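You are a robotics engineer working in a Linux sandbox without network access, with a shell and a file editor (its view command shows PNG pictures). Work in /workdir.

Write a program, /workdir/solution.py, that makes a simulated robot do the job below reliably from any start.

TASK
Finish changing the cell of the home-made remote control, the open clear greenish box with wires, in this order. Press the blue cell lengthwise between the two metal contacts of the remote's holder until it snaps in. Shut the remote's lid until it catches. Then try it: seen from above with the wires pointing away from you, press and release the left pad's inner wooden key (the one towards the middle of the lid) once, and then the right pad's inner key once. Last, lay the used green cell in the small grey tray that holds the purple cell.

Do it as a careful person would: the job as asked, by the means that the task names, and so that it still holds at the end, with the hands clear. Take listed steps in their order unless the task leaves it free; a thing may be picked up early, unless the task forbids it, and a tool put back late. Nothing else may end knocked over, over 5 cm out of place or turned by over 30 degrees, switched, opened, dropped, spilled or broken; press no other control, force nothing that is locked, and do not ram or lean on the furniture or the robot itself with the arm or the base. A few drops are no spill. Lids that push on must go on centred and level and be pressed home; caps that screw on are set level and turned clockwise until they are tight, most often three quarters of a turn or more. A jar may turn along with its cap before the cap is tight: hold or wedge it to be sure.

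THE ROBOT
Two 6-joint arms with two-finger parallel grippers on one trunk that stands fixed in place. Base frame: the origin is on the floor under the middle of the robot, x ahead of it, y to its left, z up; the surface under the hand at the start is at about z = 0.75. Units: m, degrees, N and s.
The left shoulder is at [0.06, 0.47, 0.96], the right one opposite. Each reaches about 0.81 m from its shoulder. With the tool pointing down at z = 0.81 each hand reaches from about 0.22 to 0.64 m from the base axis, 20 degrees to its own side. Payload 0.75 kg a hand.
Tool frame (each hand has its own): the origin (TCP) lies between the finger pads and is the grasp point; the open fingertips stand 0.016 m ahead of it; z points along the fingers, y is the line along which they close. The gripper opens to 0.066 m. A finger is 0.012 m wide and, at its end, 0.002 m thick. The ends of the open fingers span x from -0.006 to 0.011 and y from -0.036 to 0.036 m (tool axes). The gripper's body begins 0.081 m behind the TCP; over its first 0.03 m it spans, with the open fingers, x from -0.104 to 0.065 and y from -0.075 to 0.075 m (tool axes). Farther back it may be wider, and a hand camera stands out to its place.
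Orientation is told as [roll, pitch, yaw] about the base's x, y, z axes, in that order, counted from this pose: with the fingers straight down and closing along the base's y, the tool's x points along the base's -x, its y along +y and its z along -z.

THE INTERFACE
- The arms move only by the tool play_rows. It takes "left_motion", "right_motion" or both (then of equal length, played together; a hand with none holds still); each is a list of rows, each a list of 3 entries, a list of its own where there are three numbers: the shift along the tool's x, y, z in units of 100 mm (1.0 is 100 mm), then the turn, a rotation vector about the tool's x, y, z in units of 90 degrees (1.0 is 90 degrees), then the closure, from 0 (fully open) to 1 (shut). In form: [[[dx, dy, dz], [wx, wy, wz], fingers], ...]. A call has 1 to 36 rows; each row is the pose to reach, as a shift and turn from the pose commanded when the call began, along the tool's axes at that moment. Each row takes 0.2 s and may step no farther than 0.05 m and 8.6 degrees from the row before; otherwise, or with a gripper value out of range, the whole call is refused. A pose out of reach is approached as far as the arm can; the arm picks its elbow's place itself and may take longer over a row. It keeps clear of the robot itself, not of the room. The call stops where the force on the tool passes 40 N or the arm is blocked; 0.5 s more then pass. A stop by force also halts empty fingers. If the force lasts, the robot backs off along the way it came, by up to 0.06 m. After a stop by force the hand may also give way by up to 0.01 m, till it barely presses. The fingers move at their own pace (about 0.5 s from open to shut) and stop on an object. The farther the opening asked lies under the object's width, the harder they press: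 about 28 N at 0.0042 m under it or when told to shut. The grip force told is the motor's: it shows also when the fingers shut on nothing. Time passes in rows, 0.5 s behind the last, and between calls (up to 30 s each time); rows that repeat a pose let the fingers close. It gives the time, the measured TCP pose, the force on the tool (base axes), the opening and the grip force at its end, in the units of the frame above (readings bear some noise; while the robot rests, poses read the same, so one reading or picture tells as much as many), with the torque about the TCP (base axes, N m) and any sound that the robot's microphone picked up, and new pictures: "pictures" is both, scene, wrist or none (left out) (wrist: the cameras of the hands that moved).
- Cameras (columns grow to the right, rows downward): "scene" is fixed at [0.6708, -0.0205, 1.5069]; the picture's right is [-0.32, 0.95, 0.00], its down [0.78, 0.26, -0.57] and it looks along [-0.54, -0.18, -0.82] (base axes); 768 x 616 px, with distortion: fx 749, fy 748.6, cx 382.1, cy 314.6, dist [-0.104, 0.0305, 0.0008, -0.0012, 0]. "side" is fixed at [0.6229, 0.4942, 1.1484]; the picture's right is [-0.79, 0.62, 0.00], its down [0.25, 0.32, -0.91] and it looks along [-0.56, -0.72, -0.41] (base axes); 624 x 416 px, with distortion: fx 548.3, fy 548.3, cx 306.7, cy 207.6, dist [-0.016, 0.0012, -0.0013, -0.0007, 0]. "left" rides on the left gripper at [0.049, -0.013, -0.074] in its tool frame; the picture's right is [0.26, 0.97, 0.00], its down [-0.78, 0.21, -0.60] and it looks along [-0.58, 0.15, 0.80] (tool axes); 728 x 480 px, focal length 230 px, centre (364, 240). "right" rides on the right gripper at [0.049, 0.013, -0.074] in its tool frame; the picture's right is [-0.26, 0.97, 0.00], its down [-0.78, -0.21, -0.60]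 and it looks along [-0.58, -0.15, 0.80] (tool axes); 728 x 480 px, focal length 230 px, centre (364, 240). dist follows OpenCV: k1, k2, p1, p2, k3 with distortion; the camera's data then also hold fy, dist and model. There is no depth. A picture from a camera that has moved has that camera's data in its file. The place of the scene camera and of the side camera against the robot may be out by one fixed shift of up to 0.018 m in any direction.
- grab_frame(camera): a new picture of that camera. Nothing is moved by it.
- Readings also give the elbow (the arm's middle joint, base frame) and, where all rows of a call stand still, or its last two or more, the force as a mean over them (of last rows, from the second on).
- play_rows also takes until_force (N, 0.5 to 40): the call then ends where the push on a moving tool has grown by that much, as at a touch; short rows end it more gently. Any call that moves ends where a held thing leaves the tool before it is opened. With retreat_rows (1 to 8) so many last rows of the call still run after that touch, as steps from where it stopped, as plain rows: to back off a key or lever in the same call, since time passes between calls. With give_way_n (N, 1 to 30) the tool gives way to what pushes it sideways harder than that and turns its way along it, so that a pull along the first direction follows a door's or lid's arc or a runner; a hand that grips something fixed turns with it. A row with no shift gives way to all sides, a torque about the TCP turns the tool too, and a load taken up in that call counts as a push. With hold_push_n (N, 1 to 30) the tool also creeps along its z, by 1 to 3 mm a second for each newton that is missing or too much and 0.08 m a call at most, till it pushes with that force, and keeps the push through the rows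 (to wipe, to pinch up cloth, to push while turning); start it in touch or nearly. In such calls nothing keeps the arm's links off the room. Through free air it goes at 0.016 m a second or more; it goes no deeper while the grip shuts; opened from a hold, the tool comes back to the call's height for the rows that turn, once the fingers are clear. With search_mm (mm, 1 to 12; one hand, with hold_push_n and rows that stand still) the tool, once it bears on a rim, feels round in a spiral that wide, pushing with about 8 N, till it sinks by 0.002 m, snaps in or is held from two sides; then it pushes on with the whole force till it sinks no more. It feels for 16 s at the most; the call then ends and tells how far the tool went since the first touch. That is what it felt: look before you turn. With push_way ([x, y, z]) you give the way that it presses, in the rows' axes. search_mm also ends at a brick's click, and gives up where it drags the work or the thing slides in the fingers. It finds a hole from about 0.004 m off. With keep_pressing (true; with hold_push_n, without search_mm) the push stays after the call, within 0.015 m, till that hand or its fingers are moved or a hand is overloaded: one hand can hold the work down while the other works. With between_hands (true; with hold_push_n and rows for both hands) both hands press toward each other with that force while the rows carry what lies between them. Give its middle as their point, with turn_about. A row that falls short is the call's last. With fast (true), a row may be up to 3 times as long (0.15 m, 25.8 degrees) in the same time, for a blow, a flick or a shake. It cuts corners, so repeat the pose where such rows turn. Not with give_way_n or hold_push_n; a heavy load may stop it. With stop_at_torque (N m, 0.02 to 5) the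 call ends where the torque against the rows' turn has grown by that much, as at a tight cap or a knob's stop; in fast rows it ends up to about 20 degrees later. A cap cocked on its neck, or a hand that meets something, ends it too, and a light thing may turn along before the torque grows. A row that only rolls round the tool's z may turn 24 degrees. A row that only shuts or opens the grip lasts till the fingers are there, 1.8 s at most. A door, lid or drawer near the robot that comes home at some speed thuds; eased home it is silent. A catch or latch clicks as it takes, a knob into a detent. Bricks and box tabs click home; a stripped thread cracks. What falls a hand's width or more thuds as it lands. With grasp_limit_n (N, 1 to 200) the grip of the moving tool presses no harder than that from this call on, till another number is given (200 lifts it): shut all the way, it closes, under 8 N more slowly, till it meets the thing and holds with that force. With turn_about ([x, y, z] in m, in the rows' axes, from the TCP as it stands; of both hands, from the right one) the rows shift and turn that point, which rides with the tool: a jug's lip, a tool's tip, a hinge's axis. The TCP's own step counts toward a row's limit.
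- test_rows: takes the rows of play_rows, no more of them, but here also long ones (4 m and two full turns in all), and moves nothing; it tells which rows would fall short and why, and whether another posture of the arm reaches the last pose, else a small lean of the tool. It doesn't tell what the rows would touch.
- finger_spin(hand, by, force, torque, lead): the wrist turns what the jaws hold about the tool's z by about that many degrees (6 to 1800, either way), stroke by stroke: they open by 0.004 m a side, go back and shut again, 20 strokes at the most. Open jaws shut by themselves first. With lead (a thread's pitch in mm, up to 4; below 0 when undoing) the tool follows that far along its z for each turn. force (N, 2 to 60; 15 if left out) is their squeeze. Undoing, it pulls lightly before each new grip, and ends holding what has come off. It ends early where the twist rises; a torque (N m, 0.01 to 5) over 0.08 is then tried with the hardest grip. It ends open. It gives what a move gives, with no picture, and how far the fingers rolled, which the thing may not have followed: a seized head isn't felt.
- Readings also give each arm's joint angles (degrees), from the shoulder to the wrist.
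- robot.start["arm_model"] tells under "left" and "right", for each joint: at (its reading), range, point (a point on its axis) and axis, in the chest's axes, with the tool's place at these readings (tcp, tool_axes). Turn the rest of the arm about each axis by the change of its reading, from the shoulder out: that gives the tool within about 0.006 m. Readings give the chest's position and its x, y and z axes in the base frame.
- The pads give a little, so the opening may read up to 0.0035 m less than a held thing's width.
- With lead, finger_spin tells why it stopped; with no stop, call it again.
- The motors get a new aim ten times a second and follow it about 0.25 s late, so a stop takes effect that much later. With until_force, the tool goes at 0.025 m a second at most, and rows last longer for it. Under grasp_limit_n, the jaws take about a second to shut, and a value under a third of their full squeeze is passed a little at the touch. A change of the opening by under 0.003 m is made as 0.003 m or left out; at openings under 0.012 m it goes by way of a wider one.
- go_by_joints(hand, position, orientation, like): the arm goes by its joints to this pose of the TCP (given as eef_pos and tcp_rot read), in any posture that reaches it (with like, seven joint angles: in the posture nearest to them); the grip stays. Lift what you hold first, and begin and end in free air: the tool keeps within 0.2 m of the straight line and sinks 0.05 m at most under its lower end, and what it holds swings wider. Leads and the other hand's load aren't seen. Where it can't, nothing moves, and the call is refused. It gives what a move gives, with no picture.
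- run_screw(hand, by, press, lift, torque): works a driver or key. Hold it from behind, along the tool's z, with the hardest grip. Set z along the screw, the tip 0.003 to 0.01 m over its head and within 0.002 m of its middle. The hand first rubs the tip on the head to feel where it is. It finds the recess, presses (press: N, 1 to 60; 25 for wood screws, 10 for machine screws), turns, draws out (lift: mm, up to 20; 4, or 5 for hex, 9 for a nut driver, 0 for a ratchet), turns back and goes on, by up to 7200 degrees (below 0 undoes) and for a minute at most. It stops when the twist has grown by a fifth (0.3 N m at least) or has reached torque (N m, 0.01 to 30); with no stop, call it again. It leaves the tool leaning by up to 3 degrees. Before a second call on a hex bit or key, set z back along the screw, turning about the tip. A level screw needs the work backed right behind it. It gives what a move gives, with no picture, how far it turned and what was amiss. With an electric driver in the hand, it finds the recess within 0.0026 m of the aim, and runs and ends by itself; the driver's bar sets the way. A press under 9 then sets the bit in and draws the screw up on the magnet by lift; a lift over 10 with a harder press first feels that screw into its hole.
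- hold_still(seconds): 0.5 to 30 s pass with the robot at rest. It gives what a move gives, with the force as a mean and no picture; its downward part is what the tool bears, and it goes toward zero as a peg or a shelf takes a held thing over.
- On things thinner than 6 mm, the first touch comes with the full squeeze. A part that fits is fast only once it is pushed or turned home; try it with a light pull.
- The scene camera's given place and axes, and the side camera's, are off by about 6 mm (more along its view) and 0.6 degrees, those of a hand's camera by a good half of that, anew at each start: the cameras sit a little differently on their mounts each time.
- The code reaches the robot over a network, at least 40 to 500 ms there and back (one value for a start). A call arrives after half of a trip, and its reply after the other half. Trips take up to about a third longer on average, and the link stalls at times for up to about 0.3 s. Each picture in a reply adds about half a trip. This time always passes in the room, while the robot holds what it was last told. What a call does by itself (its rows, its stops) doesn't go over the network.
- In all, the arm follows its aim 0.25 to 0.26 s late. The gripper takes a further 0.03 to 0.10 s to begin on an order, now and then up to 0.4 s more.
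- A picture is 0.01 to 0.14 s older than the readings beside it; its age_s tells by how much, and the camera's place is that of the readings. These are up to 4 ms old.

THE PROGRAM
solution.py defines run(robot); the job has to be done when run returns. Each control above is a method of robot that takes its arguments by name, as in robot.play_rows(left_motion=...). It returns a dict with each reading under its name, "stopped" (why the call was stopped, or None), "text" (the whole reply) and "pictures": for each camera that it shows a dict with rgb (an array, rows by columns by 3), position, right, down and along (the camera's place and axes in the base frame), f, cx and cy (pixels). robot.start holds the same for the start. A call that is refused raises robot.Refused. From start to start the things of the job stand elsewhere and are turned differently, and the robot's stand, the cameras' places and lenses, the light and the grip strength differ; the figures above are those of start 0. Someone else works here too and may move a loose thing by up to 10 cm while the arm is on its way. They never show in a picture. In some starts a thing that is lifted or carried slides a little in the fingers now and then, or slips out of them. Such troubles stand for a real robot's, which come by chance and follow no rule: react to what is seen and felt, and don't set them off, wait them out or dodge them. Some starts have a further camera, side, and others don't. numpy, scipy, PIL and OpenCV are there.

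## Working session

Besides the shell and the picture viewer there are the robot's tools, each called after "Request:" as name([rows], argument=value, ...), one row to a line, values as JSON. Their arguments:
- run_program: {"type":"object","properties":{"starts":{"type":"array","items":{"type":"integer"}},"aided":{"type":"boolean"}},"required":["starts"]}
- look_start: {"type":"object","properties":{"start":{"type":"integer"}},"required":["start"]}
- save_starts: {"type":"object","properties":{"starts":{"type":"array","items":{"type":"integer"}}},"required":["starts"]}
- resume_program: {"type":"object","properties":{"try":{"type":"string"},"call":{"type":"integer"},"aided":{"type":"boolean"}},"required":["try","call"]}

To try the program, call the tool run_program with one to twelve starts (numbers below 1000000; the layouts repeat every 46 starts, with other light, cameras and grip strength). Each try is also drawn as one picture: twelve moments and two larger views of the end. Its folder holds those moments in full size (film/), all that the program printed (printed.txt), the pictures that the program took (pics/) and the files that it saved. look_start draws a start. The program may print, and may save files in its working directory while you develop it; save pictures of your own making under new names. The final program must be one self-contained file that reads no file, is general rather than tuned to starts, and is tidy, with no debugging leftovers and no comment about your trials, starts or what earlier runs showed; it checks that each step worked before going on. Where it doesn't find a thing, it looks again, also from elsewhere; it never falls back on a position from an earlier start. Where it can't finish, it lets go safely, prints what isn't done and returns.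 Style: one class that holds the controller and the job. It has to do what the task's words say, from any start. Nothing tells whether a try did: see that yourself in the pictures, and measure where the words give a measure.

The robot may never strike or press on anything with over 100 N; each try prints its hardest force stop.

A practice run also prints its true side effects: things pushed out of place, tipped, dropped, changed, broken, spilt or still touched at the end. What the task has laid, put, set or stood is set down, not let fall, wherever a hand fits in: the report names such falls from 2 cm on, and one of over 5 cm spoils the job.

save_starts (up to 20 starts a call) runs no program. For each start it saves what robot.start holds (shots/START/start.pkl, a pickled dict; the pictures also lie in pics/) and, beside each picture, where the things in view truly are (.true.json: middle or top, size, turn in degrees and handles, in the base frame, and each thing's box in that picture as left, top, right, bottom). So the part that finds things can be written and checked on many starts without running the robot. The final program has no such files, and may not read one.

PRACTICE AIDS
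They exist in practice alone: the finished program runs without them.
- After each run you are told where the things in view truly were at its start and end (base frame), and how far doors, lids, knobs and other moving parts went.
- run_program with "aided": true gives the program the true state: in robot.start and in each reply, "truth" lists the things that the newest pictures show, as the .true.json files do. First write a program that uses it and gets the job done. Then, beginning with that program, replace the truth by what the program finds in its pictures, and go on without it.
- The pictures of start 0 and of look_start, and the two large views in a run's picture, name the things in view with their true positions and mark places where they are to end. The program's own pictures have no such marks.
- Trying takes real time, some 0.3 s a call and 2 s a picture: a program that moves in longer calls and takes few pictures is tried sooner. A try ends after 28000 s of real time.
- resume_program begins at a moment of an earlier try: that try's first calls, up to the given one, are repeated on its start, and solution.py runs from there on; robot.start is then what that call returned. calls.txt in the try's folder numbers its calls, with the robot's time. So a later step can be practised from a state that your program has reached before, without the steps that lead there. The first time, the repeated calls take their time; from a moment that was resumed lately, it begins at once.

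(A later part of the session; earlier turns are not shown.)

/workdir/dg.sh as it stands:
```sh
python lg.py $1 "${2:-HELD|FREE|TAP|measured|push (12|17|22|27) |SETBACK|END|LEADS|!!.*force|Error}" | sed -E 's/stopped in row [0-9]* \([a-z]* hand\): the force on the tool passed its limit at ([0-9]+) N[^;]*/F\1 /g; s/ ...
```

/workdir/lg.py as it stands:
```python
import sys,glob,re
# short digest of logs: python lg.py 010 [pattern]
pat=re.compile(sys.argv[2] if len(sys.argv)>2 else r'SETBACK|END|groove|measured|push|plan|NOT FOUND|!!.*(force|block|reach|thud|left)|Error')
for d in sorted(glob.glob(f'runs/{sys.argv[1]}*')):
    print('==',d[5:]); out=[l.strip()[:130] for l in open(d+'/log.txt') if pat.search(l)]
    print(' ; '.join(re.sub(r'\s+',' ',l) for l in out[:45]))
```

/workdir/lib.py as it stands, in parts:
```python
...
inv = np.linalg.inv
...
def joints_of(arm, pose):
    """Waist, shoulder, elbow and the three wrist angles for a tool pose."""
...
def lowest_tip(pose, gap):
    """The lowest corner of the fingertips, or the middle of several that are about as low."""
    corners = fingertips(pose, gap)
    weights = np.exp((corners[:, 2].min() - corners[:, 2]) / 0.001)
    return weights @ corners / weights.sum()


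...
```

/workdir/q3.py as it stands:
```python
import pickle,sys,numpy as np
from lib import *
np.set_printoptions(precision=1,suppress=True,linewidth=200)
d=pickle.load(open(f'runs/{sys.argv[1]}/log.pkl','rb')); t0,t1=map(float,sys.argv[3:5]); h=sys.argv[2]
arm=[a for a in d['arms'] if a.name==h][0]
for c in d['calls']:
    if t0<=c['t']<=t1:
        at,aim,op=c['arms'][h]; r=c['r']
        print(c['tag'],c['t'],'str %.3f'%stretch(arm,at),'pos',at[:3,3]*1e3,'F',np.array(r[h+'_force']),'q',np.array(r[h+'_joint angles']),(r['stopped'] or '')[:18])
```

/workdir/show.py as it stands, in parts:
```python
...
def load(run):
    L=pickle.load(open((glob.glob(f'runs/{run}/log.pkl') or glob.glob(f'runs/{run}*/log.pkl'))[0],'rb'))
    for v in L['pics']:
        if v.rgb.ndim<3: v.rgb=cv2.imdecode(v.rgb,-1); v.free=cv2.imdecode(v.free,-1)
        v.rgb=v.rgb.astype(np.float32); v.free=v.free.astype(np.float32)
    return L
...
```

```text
truly, parts that move: remote control lid turns from 0 (shut) to 125 (open) degrees: 122.2 at the start, -0 to 125 on the way, -0 at the end; left pad inner key slides from 0 (shut) to 2 (open) mm: -0 at the start, -0 to 1.5 on the way, -0 at the end; right pad inner key slides from 0 (shut) to 2 (open) mm: -0 at the start, -0 to 1.5 on the way, -0 at the end; left pad outer key slides from 0 (shut) to 2 (open) mm: -0 at the start, -0 to -0 on the way, -0 at the end; left pad forward key slides from 0 (shut) to 2 (open) mm: -0 at the start, -0 to -0 on the way, -0 at the end; left pad reverse key slides from 0 (shut) to 2 (open) mm: -0 at the start, -0 to -0 on the way, -0 at the end; right pad forward key slides from 0 (shut) to 2 (open) mm: -0 at the start, -0 to -0 on the way, -0 at the end; near gear motor flag turns from 0 (shut) to 360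 (open) degrees: 0 at the start, 0 to 0 on the way, 0 at the end
Setback: the remote is not where it was.
The job is done.

start 344: the program ran to its end; ended at 301 s after 211 calls; force stops 0; side effects: none; picture: runs/079_start344/film.png
truly, at the start (base frame, m): remote control middle [0.399, 0.014, 0.779], turned 56.0 degrees; remote control lid middle [0.456, -0.025, 0.773], turned to 122.2 degrees (shut 0.0, open 125.0); left pad inner key middle [0.453, -0.044, 0.771], slid to -0.0 (shut 0.0, open 0.002); right pad inner key middle [0.477, -0.011, 0.773], slid to -0.0 (shut 0.0, open 0.002); lithium cell middle [0.303, 0.083, 0.757], turned -96.0 degrees; cell tray top [0.39, 0.15, 0.753], turned -90.0 degrees; lithium cell middle [0.35, -0.12, 0.757], turned -90.0 degrees; left pad outer key middle [0.439, -0.068, 0.771], slid to -0.0 (shut 0.0, open 0.002); lithium cell middle [0.414, 0.15, 0.761], turned -89.0 degrees; cell tray middle [0.39, 0.15, 0.757], turned -90.0 degrees; left pad forward key middle [0.457, -0.063, 0.777], slid to -0.0 (shut 0.0, open 0.002); left pad reverse key middle [0.436, -0.049, 0.765], slid to -0.0 (shut 0.0, open 0.002); green and black wire middle [0.421, 0.036, 0.764]; blue and red wire middle [0.425, 0.036, 0.765]; near small motor middle [0.401, 0.025, 0.758], turned -9.0 degrees; right pad forward key middle [0.495, -0.008, 0.779], slid to -0.0 (shut 0.0, open 0.002)
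truly, at the end (base frame, m): remote control middle [0.389, 0.029, 0.771], turned 44.0 degrees; remote control lid middle [0.391, 0.025, 0.781], turned to -0.0 degrees (shut 0.0, open 125.0); left pad inner key middle [0.375, 0.016, 0.787], slid to -0.0 (shut 0.0, open 0.002); right pad inner key middle [0.403, 0.045, 0.789], slid to -0.0 (shut 0.0, open 0.002); lithium cell middle [0.391, 0.149, 0.761], turned 90.0 degrees; cell tray top [0.39, 0.15, 0.753], turned -90.0 degrees; spare motor middle [0.44, -0.46, 0.758], turned -110.0 degrees; craft stick offcut middle [0.425, 0.352, 0.751], turned 10.0 degrees; spare motor middle [0.435, -0.36, 0.758], turned -30.0 degrees; craft stick offcut middle [0.425, 0.55, 0.751], turned -18.0 degrees; solder coil middle [0.49, -0.39, 0.754], turned -90.0 degrees; cardboard plate middle [0.5, 0.44, 0.751], turned -86.0 degrees; craft stick middle [0.49, 0.316, 0.751], turned -82.0 degrees; craft stick middle [0.504, 0.289, 0.751], turned -87.0 degrees; pliers middle [0.454, -0.632, 0.756], turned -78.0 degrees; craft stick middle [0.497, 0.262, 0.751], turned -80.0 degrees
truly, parts that move: remote control lid turns from 0 (shut) to 125 (open) degrees: 122.2 at the start, -0 to 125 on the way, -0 at the end; left pad inner key slides from 0 (shut) to 2 (open) mm: -0 at the start, -0 to 1.5 on the way, -0 at the end; right pad inner key slides from 0 (shut) to 2 (open) mm: -0 at the start, -0 to 1.5 on the way, -0 at the end; left pad outer key slides from 0 (shut) to 2 (open) mm: -0 at the start, -0 to -0 on the way, -0 at the end; left pad forward key slides from 0 (shut) to 2 (open) mm: -0 at the start, -0 to -0 on the way, -0 at the end; left pad reverse key slides from 0 (shut) to 2 (open) mm: -0 at the start, -0 to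 -0 on the way, -0 at the end; right pad forward key slides from 0 (shut) to 2 (open) mm: -0 at the start, -0 to -0 on the way, -0 at the end; right pad reverse key slides from 0 (shut) to 2 (open) mm: -0 at the start, -0 to -0 on the way, -0 at the end
The job is done.

start 307: the program ran to its end; ended at 927 s after 550 calls; force stops 0; side effects: none; picture: runs/079_start307/film.png
truly, at the start (base frame, m): remote control middle [0.465, -0.027, 0.76], turned 110.0 degrees; remote control lid middle [0.523, -0.007, 0.792], turned to 121.1 degrees (shut 0.0, open 125.0); left pad inner key middle [0.537, -0.02, 0.795], slid to -0.0 (shut 0.0, open 0.002); right pad inner key middle [0.523, 0.018, 0.796], slid to -0.0 (shut 0.0, open 0.002); lithium cell middle [0.302, 0.051, 0.757], turned -80.0 degrees; cell tray top [0.39, 0.1, 0.753], turned -90.0 degrees; lithium cell middle [0.414, 0.1, 0.761], turned -89.0 degrees; cell tray middle [0.39, 0.1, 0.757], turned -90.0 degrees; craft stick middle [0.49, 0.185, 0.751], turned -87.0 degrees; lithium cell middle [0.35, -0.17, 0.757], turned -90.0 degrees; craft stick middle [0.497, 0.212, 0.751], turned -80.0 degrees; craft stick offcut middle [0.425, 0.302, 0.751], turned 10.0 degrees; right pad outer key middle [0.514, 0.041, 0.796], slid to -0.0 (shut 0.0, open 0.002); craft stick middle [0.504, 0.239, 0.751], turned -87.0 degrees; craft stick middle [0.49, 0.266, 0.751], turned -82.0 degrees; right pad forward key middle [0.526, 0.032, 0.808], slid to -0.0 (shut 0.0, open 0.002)
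truly, at the end (base frame, m): remote control middle [0.538, 0.023, 0.76], turned 127.0 degrees; remote control lid middle [0.54, 0.023, 0.77], turned to -0.0 degrees (shut 0.0, open 125.0); left pad inner key middle [0.545, 0.005, 0.775], slid to -0.0 (shut 0.0, open 0.002); right pad inner key middle [0.519, 0.036, 0.775], slid to -0.0 (shut 0.0, open 0.002); lithium cell middle [0.39, 0.099, 0.761], turned 91.0 degrees; cell tray top [0.39, 0.1, 0.753], turned -90.0 degrees; spare motor middle [0.435, -0.41, 0.758], turned -30.0 degrees; spare motor middle [0.44, -0.51, 0.758], turned -110.0 degrees; craft stick offcut middle [0.425, 0.5, 0.751], turned -18.0 degrees; craft stick offcut middle [0.425, 0.302, 0.751], turned 10.0 degrees; solder coil middle [0.49, -0.44, 0.754], turned -90.0 degrees; cardboard plate middle [0.5, 0.39, 0.751], turned -86.0 degrees; craft stick middle [0.49, 0.266, 0.751], turned -82.0 degrees; cardboard plate middle [0.5, 0.57, 0.751], turned -97.0 degrees; brass tip cleaner middle [0.575, -0.415, 0.761], turned -90.0 degrees; craft stick middle [0.504, 0.239, 0.751], turned -87.0 degrees
truly, parts that move: remote control lid turns from 0 (shut) to 125 (open) degrees: 121.1 at the start, -0 to 125 on the way, -0 at the end; left pad inner key slides from 0 (shut) to 2 (open) mm: -0 at the start, -0 to 1.5 on the way, -0 at the end; right pad inner key slides from 0 (shut) to 2 (open) mm: -0 at the start, -0 to 1.5 on the way, -0 at the end; right pad outer key slides from 0 (shut) to 2 (open) mm: -0 at the start, -0 to -0 on the way, -0 at the end; right pad forward key slides from 0 (shut) to 2 (open) mm: -0 at the start, -0 to -0 on the way, -0 at the end; far small motor flag turns from 0 (shut) to 360 (open) degrees: -0 at the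 start, -0 to 54450.1 on the way, 54450.1 at the end; near gear motor flag turns from 0 (shut) to 360 (open) degrees: 0 at the start, 0 to 0 on the way, 0 at the end; far gear motor flag turns from 0 (shut) to 360 (open) degrees: -0 at the start, -0 to -0 on the way, -0 at the end
Setback: the blue cell lies askew on the holder.
Setback: the remote is not where it was.
Setback: the blue cell has slid in the fingers.
Setback: the remote has moved out of reach for this grip.
Setback: the remote has moved out of reach for this grip.
Setback: the blue cell sits too high in the fingers to be let go.
The job is done.

start 353: the program ran to its end; ended at 313 s after 216 calls; force stops 0; side effects: none; picture: runs/079_start353/film.png
truly, at the start (base frame, m): remote control middle [0.465, -0.027, 0.76], turned 110.0 degrees; remote control lid middle [0.523, -0.007, 0.792], turned to 121.1 degrees (shut 0.0, open 125.0); left pad inner key middle [0.537, -0.02, 0.795], slid to -0.0 (shut 0.0, open 0.002); right pad inner key middle [0.523, 0.018, 0.796], slid to -0.0 (shut 0.0, open 0.002); lithium cell middle [0.302, 0.051, 0.757], turned -80.0 degrees; cell tray top [0.39, 0.1, 0.753], turned -90.0 degrees; lithium cell middle [0.35, -0.17, 0.757], turned -90.0 degrees; lithium cell middle [0.414, 0.1, 0.761], turned -89.0 degrees; cell tray middle [0.39, 0.1, 0.757], turned -90.0 degrees; near small motor flag middle [0.41, -0.007, 0.759], turned to 2.7 degrees (shut 0.0, open 360.0); near small motor middle [0.411, -0.011, 0.76], turned 16.0 degrees; green and black wire middle [0.456, -0.057, 0.772]; right pad outer key middle [0.514, 0.041, 0.796], slid to -0.0 (shut 0.0, open 0.002); right pad forward key middle [0.526, 0.032, 0.808],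 slid to -0.0 (shut 0.0, open 0.002); blue and red wire middle [0.468, -0.064, 0.77]; blue and red wire middle [0.313, -0.027, 0.753]
truly, at the end (base frame, m): remote control middle [0.433, -0.091, 0.76], turned 93.0 degrees; remote control lid middle [0.435, -0.092, 0.77], turned to -0.0 degrees (shut 0.0, open 125.0); left pad inner key middle [0.429, -0.11, 0.775], slid to -0.0 (shut 0.0, open 0.002); right pad inner key middle [0.425, -0.069, 0.775], slid to -0.0 (shut 0.0, open 0.002); lithium cell middle [0.39, 0.102, 0.761], turned -91.0 degrees; cell tray top [0.39, 0.1, 0.753], turned -90.0 degrees; spare motor middle [0.435, -0.41, 0.758], turned -30.0 degrees; wire snippet middle [0.415, -0.469, 0.751], turned -20.0 degrees; craft stick offcut middle [0.425, 0.5, 0.751], turned -18.0 degrees; spare motor middle [0.44, -0.51, 0.758], turned -110.0 degrees; wire snippet middle [0.46, -0.38, 0.751], turned -70.0 degrees; craft stick offcut middle [0.425, 0.302, 0.751], turned 10.0 degrees; solder coil middle [0.49, -0.44, 0.754], turned -90.0 degrees; cardboard plate middle [0.5, 0.39, 0.751], turned -86.0 degrees; craft stick middle [0.49, 0.266, 0.751], turned -82.0 degrees; cardboard plate middle [0.5, 0.57, 0.751], turned -97.0 degrees
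truly, parts that move: remote control lid turns from 0 (shut) to 125 (open) degrees: 121.1 at the start, -0 to 125 on the way, -0 at the end; left pad inner key slides from 0 (shut) to 2 (open) mm: -0 at the start, -0 to 1.5 on the way, -0 at the end; right pad inner key slides from 0 (shut) to 2 (open) mm: -0 at the start, -0 to 1.5 on the way, -0 at the end; near small motor flag turns from 0 (shut) to 360 (open) degrees: 2.7 at the start, -20.8 to 45355.6 on the way, 45355.6 at the end; right pad outer key slides from 0 (shut) to 2 (open) mm: -0 at the start, -0 to -0 on the way, -0 at the end; right pad forward key slides from 0 (shut) to 2 (open) mm: -0 at the start, -0 to -0 on the way, -0 at the end; far small motor flag turns from 0 (shut) to 360 (open) degrees: -0 at the start, -2.5 to 47907.8 on the way, 47907.8 at the end; near gear motor flag turns from 0 (shut) to 360 (open) degrees: 0 at the start, 0 to 0 on the way, 0 at the end
The job is done.

start 399: the program ran to its end; ended at 581 s after 322 calls; force stops 0; side effects: none; picture: runs/079_start399/film.png
truly, at the start (base frame, m): remote control middle [0.465, -0.027, 0.76], turned 110.0 degrees; remote control lid middle [0.523, -0.007, 0.792], turned to 121.1 degrees (shut 0.0, open 125.0); left pad inner key middle [0.537, -0.02, 0.795], slid to -0.0 (shut 0.0, open 0.002); right pad inner key middle [0.523, 0.018, 0.796], slid to -0.0 (shut 0.0, open 0.002); lithium cell middle [0.302, 0.051, 0.757], turned -80.0 degrees; cell tray top [0.39, 0.1, 0.753], turned -90.0 degrees; lithium cell middle [0.414, 0.1, 0.761], turned -89.0 degrees; cell tray middle [0.39, 0.1, 0.757], turned -90.0 degrees; craft stick middle [0.49, 0.185, 0.751], turned -87.0 degrees; craft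 stick offcut middle [0.425, 0.302, 0.751], turned 10.0 degrees; craft stick middle [0.497, 0.212, 0.751], turned -80.0 degrees; craft stick middle [0.49, 0.266, 0.751], turned -82.0 degrees; craft stick middle [0.504, 0.239, 0.751], turned -87.0 degrees; right pad outer key middle [0.514, 0.041, 0.796], slid to -0.0 (shut 0.0, open 0.002); right pad forward key middle [0.526, 0.032, 0.808], slid to -0.0 (shut 0.0, open 0.002); right pad reverse key middle [0.513, 0.026, 0.785], slid to -0.0 (shut 0.0, open 0.002)
truly, at the end (base frame, m): remote control middle [0.363, -0.144, 0.76], turned 94.0 degrees; remote control lid middle [0.426, -0.14, 0.79], turned to 124.3 degrees (shut 0.0, open 125.0); left pad inner key middle [0.435, -0.157, 0.793], slid to -0.0 (shut 0.0, open 0.002); right pad inner key middle [0.433, -0.116, 0.794], slid to -0.0 (shut 0.0, open 0.002); lithium cell middle [0.309, 0.052, 0.757], turned -80.0 degrees; cell tray top [0.39, 0.1, 0.753], turned -90.0 degrees; spare motor middle [0.435, -0.41, 0.758], turned -30.0 degrees; craft stick offcut middle [0.425, 0.5, 0.751], turned -18.0 degrees; spare motor middle [0.44, -0.51, 0.758], turned -110.0 degrees; craft stick offcut middle [0.425, 0.302, 0.751], turned 10.0 degrees; solder coil middle [0.49, -0.44, 0.754], turned -90.0 degrees; near gear motor flag middle [0.351, -0.226, 0.753], turned to 0.0 degrees (shut 0.0, open 360.0); cardboard plate middle [0.5, 0.39, 0.751], turned -86.0 degrees; near gear motor middle [0.364, -0.209, 0.76], turned 145.0 degrees; left pad outer key middle [0.438, -0.184, 0.794], slid to -0.0 (shut 0.0, open 0.002); blue and red wire middle [0.353, -0.163, 0.776]
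truly, parts that move: remote control lid turns from 0 (shut) to 125 (open) degrees: 121.1 at the start, 121.1 to 125 on the way, 124.3 at the end; left pad inner key slides from 0 (shut) to 2 (open) mm: -0 at the start, -0 to -0 on the way, -0 at the end; right pad inner key slides from 0 (shut) to 2 (open) mm: -0 at the start, -0 to -0 on the way, -0 at the end; right pad outer key slides from 0 (shut) to 2 (open) mm: -0 at the start, -0 to -0 on the way, -0 at the end; right pad forward key slides from 0 (shut) to 2 (open) mm: -0 at the start, -0 to -0 on the way, -0 at the end; right pad reverse key slides from 0 (shut) to 2 (open) mm: -0 at the start, -0 to -0 on the way, -0 at the end; far small motor flag turns from 0 (shut) to 360 (open) degrees: -0 at the start, -0.3 to 20.1 on the way, 20.1 at the end; test button slides from 0 (shut) to 2 (open) mm: -0 at the start, -0 to -0 on the way, -0 at the end
Setback: the remote is not where it was.
Setback: the remote is not where it was.
Setback: the remote is not where it was.
Setback: the remote is not where it was.
Setback: the remote is not where it was.
Setback: the remote is not where it was.
Setback: the remote is not where it was.
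Setback: the remote is not where it was.
Setback: the remote is not where it was.
Not done: shut the lid; press the left pad's inner key; press the right pad's inner key; lay the green cell in the tray.

start 445: the program ran to its end; ended at 734 s after 510 calls; force stops 0; side effects: none; picture: runs/079_start445/film.png
truly, at the start (base frame, m): remote control middle [0.465, -0.027, 0.76], turned 110.0 degrees; remote control lid middle [0.523, -0.007, 0.792], turned to 121.1 degrees (shut 0.0, open 125.0); left pad inner key middle [0.537, -0.02, 0.795], slid to -0.0 (shut 0.0, open 0.002); right pad inner key middle [0.523, 0.018, 0.796], slid to -0.0 (shut 0.0, open 0.002); lithium cell middle [0.302, 0.051, 0.757], turned -80.0 degrees; cell tray top [0.39, 0.1, 0.753], turned -90.0 degrees; cell tray middle [0.39, 0.1, 0.757], turned -90.0 degrees; lithium cell middle [0.414, 0.1, 0.761], turned -89.0 degrees; lithium cell middle [0.35, -0.17, 0.757], turned -90.0 degrees; far small motor middle [0.374, -0.047, 0.758], turned -72.0 degrees; near small motor flag middle [0.41, -0.007, 0.759], turned to 2.7 degrees (shut 0.0, open 360.0); far small motor flag middle [0.379, -0.046, 0.758], turned to -0.0 degrees (shut 0.0, open 360.0); near small motor middle [0.411, -0.011, 0.76], turned 16.0 degrees; right pad outer key middle [0.514, 0.041, 0.796], slid to -0.0 (shut 0.0, open 0.002); right pad forward key middle [0.526, 0.032, 0.808], slid to -0.0 (shut 0.0, open 0.002); blue and red wire middle [0.313, -0.027, 0.753]
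truly, at the end (base frame, m): remote control middle [0.367, -0.12, 0.76], turned 94.0 degrees; remote control lid middle [0.369, -0.12, 0.77], turned to -0.0 degrees (shut 0.0, open 125.0); left pad inner key middle [0.363, -0.138, 0.775], slid to -0.0 (shut 0.0, open 0.002); right pad inner key middle [0.359, -0.098, 0.775], slid to -0.0 (shut 0.0, open 0.002); lithium cell middle [0.393, 0.095, 0.761], turned 90.0 degrees; cell tray top [0.39, 0.1, 0.753], turned -90.0 degrees; spare motor middle [0.435, -0.41, 0.758], turned -30.0 degrees; craft stick offcut middle [0.425, 0.5, 0.751], turned -18.0 degrees; spare motor middle [0.44, -0.51, 0.758], turned -110.0 degrees; craft stick offcut middle [0.425, 0.302, 0.751], turned 10.0 degrees; wire snippet middle [0.46, -0.38, 0.751], turned -70.0 degrees; solder coil middle [0.49, -0.44, 0.754], turned -90.0 degrees; cardboard plate middle [0.5, 0.39, 0.751], turned -86.0 degrees; left pad outer key middle [0.363, -0.166, 0.775], slid to -0.0 (shut 0.0, open 0.002); craft stick middle [0.49, 0.266, 0.751], turned -82.0 degrees; left pad forward key middle [0.35, -0.153, 0.775], slid to -0.0 (shut 0.0, open 0.002)
truly, parts that move: remote control lid turns from 0 (shut) to 125 (open) degrees: 121.1 at the start, -0 to 125 on the way, -0 at the end; left pad inner key slides from 0 (shut) to 2 (open) mm: -0 at the start, -0 to 1.5 on the way, -0 at the end; right pad inner key slides from 0 (shut) to 2 (open) mm: -0 at the start, -0 to 1.5 on the way, -0 at the end; near small motor flag turns from 0 (shut) to 360 (open) degrees: 2.7 at the start, -47.7 to 45224 on the way, 45224 at the end; far small motor flag turns from 0 (shut) to 360 (open) degrees: -0 at the start, -0 to 45791 on the way, 45791 at the end;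 right pad outer key slides from 0 (shut) to 2 (open) mm: -0 at the start, -0 to -0 on the way, -0 at the end; right pad forward key slides from 0 (shut) to 2 (open) mm: -0 at the start, -0 to -0 on the way, -0 at the end; far gear motor flag turns from 0 (shut) to 360 (open) degrees: -0 at the start, -0 to -0 on the way, -0 at the end
Setback: the blue cell is not where it was.
Setback: the blue cell is not where it was.
Setback: the blue cell is not where it was.
Setback: the blue cell is not where it was.
Setback: the blue cell is not where it was.
Setback: the remote is not where it was.
Setback: the blue cell has slid in the fingers.
Setback: the blue cell has slid in the fingers.
Setback: the hand did not settle at the remote.
The job is done.
```

```bash
cd /workdir; ./dg.sh 079 'TAP|SETBACK|push|LEADS|!!.*force|Error' 700; grep -n -A28 'try_key left' runs/079_start239/log.txt | cut -c1-170
```

```text
== 079_start147
LEADS 7 [-48.7 -34. ] [-48.7 -31. ] ; push 12 '' 0.0 L19 ; push 17 'snap' -0.0 L22 ; push 10 'click' 0 L13 ; TAP [2, 0] L23 F25 gap24 ; TAP [2, 0] L31 F16 gap21 ; LEADS 4 [-13.4 11.3] [-11.9 11.3]
== 079_start160
LEADS 39 [35.7 2.8] [47.3 32. ] ; LEADS 4 [33.2 32. ] [34.7 32. ] ; push 12 'snap' -0.0 L24 ; push 10 'click' 0 L31 ; TAP [2, 0] L22 F17 gap24 ; TAP [2, 0] L24 F23 gap24
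== 079_start239
LEADS 11 [-48.7 -34. ] [-44. 32.] ; push 12 '' 0.0 L16 ; push 17 'snap' -0.0 L22 ; LEADS 13 [-48.7 -11.3] [-19.7 32. ] ; push 10 'click' 0 L17 ; TAP [2, 0] L27 F23 gap21 ; SETBACK 297.8 ('the green cell has moved') ; SETBACK 333.2 ('the green cell has slid in the fingers')
== 079_start252
LEADS 33 [35.7 2.8] [47.3 32. ] ; LEADS 15 [ 29.6 -24.4] [47.3 32. ] ; SETBACK 90.1 ('the remote is not where it was') ; push 12 'snap' -0.0 L26 ; push 10 'click' 0 L29 ; TAP [2, 0] L22 F24 gap24 ; TAP [2, 0] L9 F20 gap24 ; SETBACK 322.6 ('the tray is not where it was')
== 079_start285
LEADS 10 [-48.7 -34. ] [-44.5 32. ] ; push 12 '' 0.0 L22 ; push 17 'snap' -0.0 L21 ; LEADS 16 [-48.7 9.8] [-34.3 32. ] ; push 10 'click' 0 L14 ; TAP [2, 0] L34 F22 gap21 ; TAP [2, 0] L23 F30 gap24 ; LEADS 4 [-9.9 11.3] [-8.3 11.3]
== 079_start298
SETBACK 29.7 ('the remote is not where it was') ; LEADS 34 [36.2 2.3] [47.3 32. ] ; push 12 'snap' 0.0 L25 ; push 10 'click' 0 L27 ; TAP [2, 0] L16 F14 gap24 ; TAP [2, 0] L24 F21 gap24
== 079_start307
SETBACK 102.2 ('the blue cell lies askew on the holder') ; LEADS 4 [-33.8 32. ] [-32.3 32. ] ; SETBACK 127.9 ('the remote is not where it was') ; SETBACK 201.7 ('the blue cell has slid in the fingers') ; LEADS 8 [-48.7 -15.4] [-48.7 -11.8] ; SETBACK 331.8 ('the remote has moved out of reach for this grip') ; SETBACK 427.1 ('the remote has moved out of reach for this grip') ; SETBACK 617.0 ('the blue cell sits too high in the fingers to be let go') ; push 12 'snap' -0.0 L24 ; push 10 'click' 0 L20 ; TAP [2, 0] L36 F24 gap24 ; TAP [2, 0] L31 F25 gap21
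== 079_start331
LEADS 18 [-48.7 -34. ] [-48.7 -16.9] ; LEADS 16 [-48.7 21.4] [-36.9 32. ] ; push 12 '' 0.0 L20 ; push 17 'snap' -0.0 L25 ; LEADS 5 [-33.8 32. ] [-23.7 32. ] ; push 10 'click' 0 L14 ; TAP [2, 0] L23 F28 gap24 ; TAP [2, 0] L30 F22 gap21 ; LEADS 5 [-18. 11.3] [-15.9 11.3]
== 079_start344
LEADS 37 [36.2 2.3] [47.3 32. ] ; LEADS 14 [ 28. -24.9] [47.3 32. ] ; push 12 'snap' -0.0 L22 ; push 10 'click' 0 L30 ; TAP [2, 0] L21 F17 gap24 ; TAP [2, 0] L24 F22 gap24
== 079_start353
LEADS 2 [-48.7 20.9] [-48.7 21.4] ; push 12 'snap' 0.0 L4 ; LEADS 9 [-12.1 32. ] [-8. 32.] ; push 10 '' 0 L14 ; push 16 'click' 0 L5 ; TAP [2, 0] L24 F20 gap24 ; TAP [2, 0] L24 F20 gap24
== 079_start399
LEADS 6 [-48.7 20.9] [-36.4 32. ] ; push 12 '' -0.0 L7 ; push 17 'snap' -0.0 L7 ; LEADS 44 [-48.7 -7.3] [-14.6 32. ] ; LEADS 62 [-48.7 26. ] [-16.1 32. ] ; SETBACK 383.0 ('the remote is not where it was') ; LEADS 1 [-8. 32.] [-8. 32.] ; SETBACK 407.2 ('the remote is not where it was') ; SETBACK 430.0 ('the remote is not where it was') ; LEADS 1 [-8. 32.] [-8. 32.] ; SETBACK 454.1 ('the remote is not where it was') ; SETBACK 477.1 ('the remote is not where it was') ; SETBACK 501.4 ('the remote is not where it was') ; LEADS 1 [-8. 32.] [-8. 32.] ; SETBACK 524.6 ('the remote is not where it was') ; LEADS 1 [-8. 32.] [-8. 32.] ; SETBACK 549.0 ('the remote is not where it was') ; LEADS 1 [-8. 32.
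== 079_start445
LEADS 4 [-48.7 20.4] [-48.7 21.9] ; LEADS 20 [-37.4 32. ] [-25.2 32. ] ; LEADS 14 [-44. 32.] [-12.1 32. ] ; SETBACK 137.4 ('the blue cell is not where it was') ; SETBACK 149.0 ('the blue cell is not where it was') ; SETBACK 173.3 ('the blue cell is not where it was') ; SETBACK 187.6 ('the blue cell is not where it was') ; SETBACK 199.1 ('the blue cell is not where it was') ; SETBACK 252.4 ('the remote is not where it was') ; SETBACK 309.2 ('the blue cell has slid in the fingers') ; SETBACK 372.4 ('the blue cell has slid in the fingers') ; push 12 'snap' -18.0 L3 ; LEADS 2 [21.8 32. ] [22.4 32. ] ; LEADS 39 [-19.7 0.3] [47.3 32. ] ; SETBACK 557.0 ('the hand did not settle at the remote') ; LE
131:try_key left t=239/262
132-     move right 244.7 14 err [-0.1 -0.3  6.8] str 0.566 lean 0
133-     move left 249.0 17 err [-1.8 -3.5 -1.6] str 0.891 lean 28
134-   63 left remote [0.73] 0.1s d[-1.2 -4.1  2.1] tip[-5.3  1.7 51.2] lid -0 rc [496  16] 81
135-   64 left remote [0.67] 0.1s d[-0.5 -0.  -0.2] tip[-8.3  1.  34. ] lid -0 rc [496  16] 81
136-  !! 254.4 None {'heard': 'click, click'}
137-   TAP [2, 0] lean 27 F23 gap21
138-try_key right t=255/277
139-  !! 257.3 None {'heard': 'click, click'}
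140-     move left 257.3 3 err [ -0.7   1.6 -14.2] str 0.959 lean 16
141-     move left 260.1 9 err [-0.1  0.8 -9.9] str 0.927 lean 23
142-   65 left remote [0.56] 0.2s d[ 1.7 -1.8  2.4] tip[12.9 14.6 43. ] lid -0 rc [495  17] 80
143-   66 left remote [0.56] 0.3s d[ 0.3 -0.2 -0.2] tip[10.1 11.6 32.5] lid -0 rc [495  17] 80
144-inspect tray t=262/283
145- survey tray t=262/283
146-     move left 264.3 7 err [-0.4 -0.5 -5.8] str 0.919 lean 22
147-     move left 267.7 12 err [ 0.7 -1.6  5.1] str 0.566 lean 0
148-   67 scene tray [0.77, 0.74] 2.6s at[339.3  56.3 757. ] vs true[-0.7  6.3  7. ]
149-   68 left tray [0.28, 0.65] 3.4s d[  4.3 -11.6  -2.4] tip[-25.9   1.8 102.8]
150-inspect green t=275/297
151- survey green t=275/297
152-     move left 282.2 15 err [2.3 0.1 3.5] str 0.566 lean 0
153-   69 scene green [0.89] 0.0s at[266.6 -59.3 755.1] vs true[-3.4 -0.3 -1.9]
154-   70 right green [0.96] 0.0s d[ 5.7 -1.1 -0.9] tip[-17.1   5.  101.8]
155-pick green t=286/305
156-   plan left total 0.0 here 0.0 side 1.0 off 0 pitch 0 roll 0
157-     move right 289.6 10 err [-1.1  1.3  6.8] str 0.566 lean 0
158-   71 left green [0.91] 0.0s d[-0.8 -9.2  3.8] tip[ 8.3  4.9 92.1]
159-   72 left green [0.0, 0.84] 0.1s d[-54.7  37.9  -3.3] tip[70.6  8.7 42.6]
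```

```bash
cd /workdir; python q3.py 079_start239 left 248 263; echo; python q3.py 079_start147 left 200 260 | grep try_key; python - <<'E'
import pickle,numpy as np
from lib import *
np.set_printoptions(precision=2,suppress=True,linewidth=200)
d=pickle.load(open('runs/079_start239/log.pkl','rb')); arm=d['arms'][0]
P=d['pics'][64].found['remote']
for c in d['calls']:
    if 248<c['t']<263:
        at,aim,op=c['arms']['left']
        print(c['t'],'lag',np.degrees(joints_of(arm,at)-joints_of(arm,aim)),'q',np.degrees(joints_of(arm,at)),'lowtip',lowest_tip(inv(P)@at,op)*1e3,'aimtip',lowest_tip(inv(P)@aim,op)*1e3,op)
print(np.degrees(arm.lag))
E
```

```text
try_key 249.0 str 0.896 pos [492.6  12.9 818.9] F [-16.4  16.2   2. ] q [43.7 48.9  0.  64.  13.9 41.8 32.7] 
try_key 250.6 str 0.901 pos [492.3   9.4 801.8] F [-11.4  11.8   4.3] q [44.3 51.2  0.  62.7 12.1 41.1 34.2] 
try_key 254.4 str 0.968 pos [492.1   3.8 793.9] F [-12.5  15.   11.5] q [49.2 61.8  0.  40.4 -7.2 63.4 46.6] 
try_key 255.4 str 0.970 pos [491.4   4.7 797.2] F [-5.1  4.8 -6.7] q [49.2 61.8  0.  39.5 -7.3 65.  46.6] 
try_key 257.3 str 0.961 pos [484.    9.2 809.1] F [  9.8 -11.4  -6.1] q [49.5 58.7  0.  43.4 -7.5 64.9 46.8] 
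try_key 260.1 str 0.930 pos [477.5  20.8 812.6] F [ 17.7 -22.8  -5.1] q [ 52.6  53.6   0.   54.5 -20.2  58.9   2. ] 
try_key 261.7 str 0.935 pos [479.8  17.7 801.5] F [-15.3  19.6   3.5] q [ 52.6  55.6   0.   52.7 -20.3  58.7   1.9] 

try_key 201.4 str 0.564 pos [297.4 421.4 999.5] F [-0.2  0.   0.6] q [ 11.5 -20.5   0.  122.6   0.1  78.4  11.7] 
try_key 203.3 str 0.564 pos [297.4 421.4 999.5] F [-0.1  1.   1.2] q [ 11.5 -20.5   0.  122.6   0.1  78.4  11.7] 
try_key 207.1 str 0.564 pos [297.4 421.4 999.5] F [ 0.   0.4 -0.2] q [ 11.5 -20.5   0.  122.6   0.1  78.4  11.7] 
try_key 208.1 str 0.564 pos [297.4 421.4 999.5] F [0.4 0.  0.3] q [ 11.5 -20.5   0.  122.6   0.1  78.4  11.7] 
try_key 209.5 str 0.564 pos [297.4 421.4 999.5] F [-0.3 -0.3 -0.1] q [ 11.5 -20.5   0.  122.6   0.1  78.4  11.7] 
try_key 214.2 str 0.564 pos [297.4 421.4 999.5] F [0.5 1.2 0.3] q [ 11.5 -20.5   0.  122.6   0.1  78.4  11.7] 
try_key 216.2 str 0.564 pos [297.4 421.4 999.5] F [-0.6  0.3  0.7] q [ 11.5 -20.5   0.  122.6   0.1  78.4  11.7] 
try_key 220.0 str 0.564 pos [297.4 421.4 999.5] F [-1.  -0.7  0.6] q [ 11.5 -20.5   0.  122.6   0.1  78.4  11.7] 
try_key 221.0 str 0.564 pos [297.4 421.4 999.5] F [-1.   0.7  0.4] q [ 11.5 -20.5   0.  122.6   0.1  78.4  11.7] 
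249.0 lag [-0.13  1.24 -0.39 -0.13  0.61 -0.16] q [-43.7  -29.87  52.71 -13.74  41.83 -32.97] lowtip [ 4.8   5.91 46.46] aimtip [ 4.45  2.13 58.24] 0.0207
250.6 lag [ 0.03  0.94  0.04 -0.77  0.7   0.61] q [-44.35 -27.55  51.39 -11.97  41.14 -34.3 ] lowtip [ 1.86  5.57 29.39] aimtip [ 0.15  0.42 40.53] 0.0207
254.4 lag [-0.19 -0.61 -0.76 -0.6  -0.36  0.17] q [-49.22 -17.03  29.26   7.28  63.46 -46.74] lowtip [-0.54  5.09 23.81] aimtip [ 5.21  7.44 13.06] 0.0215
255.4 lag [-0.23  4.38 -1.82 -0.54  1.24  0.26] q [-49.26 -16.87  28.2    7.34  65.06 -46.64] lowtip [-0.72  5.99 27.32] aimtip [-1.56 -2.58 65.57] 0.0207
257.3 lag [ 0.02  3.51 -0.41 -0.44  0.17  0.45] q [-49.55 -20.14  32.31   7.53  64.8  -46.84] lowtip [ 2.09 14.05 39.34] aimtip [-0.52  7.86 75.  ] 0.0207
260.1 lag [ 0.12  3.52 -0.69 -0.78  0.47  0.15] q [-52.61 -25.18  43.23  20.13  58.87  -2.04] lowtip [ 6.24 25.46 40.23] aimtip [ 1.44 19.73 74.49] 0.0236
261.7 lag [ 0.1   1.19 -0.03 -0.8   0.55  0.59] q [-52.63 -23.17  41.49  20.26  58.65  -1.99] lowtip [ 3.68 22.66 29.12] aimtip [ 0.35 18.04 42.6 ] 0.0236
[[ 0.02  0.54  0.1  -0.52 -0.49  0.37]
 [ 0.08  2.29  0.8  -0.33  0.07  0.4 ]]
```

```bash
cd /workdir && wc -l src/* && grep -n "def " src/60_job.py
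```

```text
   56 src/10_geometry.py
   90 src/20_pictures.py
   60 src/25_fingers.py
  115 src/30_cells.py
  185 src/35_align.py
   51 src/37_models.py
   90 src/38_models.py
  140 src/40_arm.py
  145 src/50_plan.py
  814 src/60_job.py
 1746 total
11:    def __init__(self, robot):
34:    def read(self, reply):
41:    def take_over(self, arm):
51:    def play(self, arm, aims, gap=None, fast=False):
77:    def move(self, arm, *goals, pace=0.03, gap=None):
80:    def follow(self, arm, poses, gap=None, second_try=False):
97:    def set_gap(self, arm, gap):
100:    def rise(self, arm, height):
107:    def park(self, arm):
113:    def travel(self, arm, goal, gap=None):
128:    def lid_middle(self):
131:    def obstacles(self):
136:    def approach(self, arm, name, goal, lifts, tolerance, gap=None):
163:    def push(self, arm, contact, force, shove=0):
180:    def rock(self, arm, poses, force):
192:    def grab(self, camera):
195:    def look(self, arm):
206:    def calibrate(self, arm):
220:    def find(self, view, name):
229:    def find_cell(self, view, colour, known):
242:    def find_model(self, view, name, known, lid):
244:        def rated(place, score):
264:    def track(self, arm, name):
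270:    def survey(self, name):
282:    def handiest(self, name, points, across=(1, 0, 0)):
284:        def poses(side):
287:        def twist(side):
295:    def hover(self, arm, name, across):
301:    def inspect(self, name):
317:    def find_plus_end(self, arm):
328:    def check_grip(self, arm, view):
346:    def give_up_cell(self, arm):
350:    def awkwardness(self, places, gap, grips=GRIPS):
356:    def pick_gap(self, colour):
361:    def pick(self, colour, costs):
373:        def goal(lift):
393:    def draw_from_under_lid(self, arm):
403:    def comes_free(self, arm):
414:    def leave_in_remote(self, arm):
429:    def let_go(self, arm, gap):
435:    def lower(self, arm, name, shift=np.eye(4)):
442:        def goal(lift):
451:    def insert(self, arm):
483:    def feel_for_contact(self, arm, grip, way):
492:    def shift_cell(self, arm, grip, slide, height, turn):
503:    def free_spot(self, first, second):
514:    def set_down(self, arm, place):
526:    def fetch(self, colour, name):
541:    def cell_in(self, arm, colour, name):
551:    def clear_leads(self, name):
560:    def pull_lead(self, name, crossings, aside):
572:        def goal(lift, gap=widest):
592:    def uncover_cell(self):
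601:            def goal(lift, ahead=0.0):
611:    def load_cell(self):
628:    def measure_cell(self, arm):
642:    def press_cell(self, cell, force):
657:        def goal(lift):
664:    def shut_lid(self):
683:    def gauge_lid(self):
691:    def raise_lid(self, arm, side):
697:        def straddle(angle, lift=0.0):
711:    def swing_lid(self, arm, side):
713:        def behind(angle, lift=0.0):
728:    def press_lid(self, arm, side, force):
730:        def goal(lift):
737:    def try_key(self, pad):
750:        def goal(lift):
761:    def store_cell(self):
772:    def prepare(self):
778:    def recover(self):
786:    def attempt(self, step):
798:    def run(self):
813:def run(robot):
```

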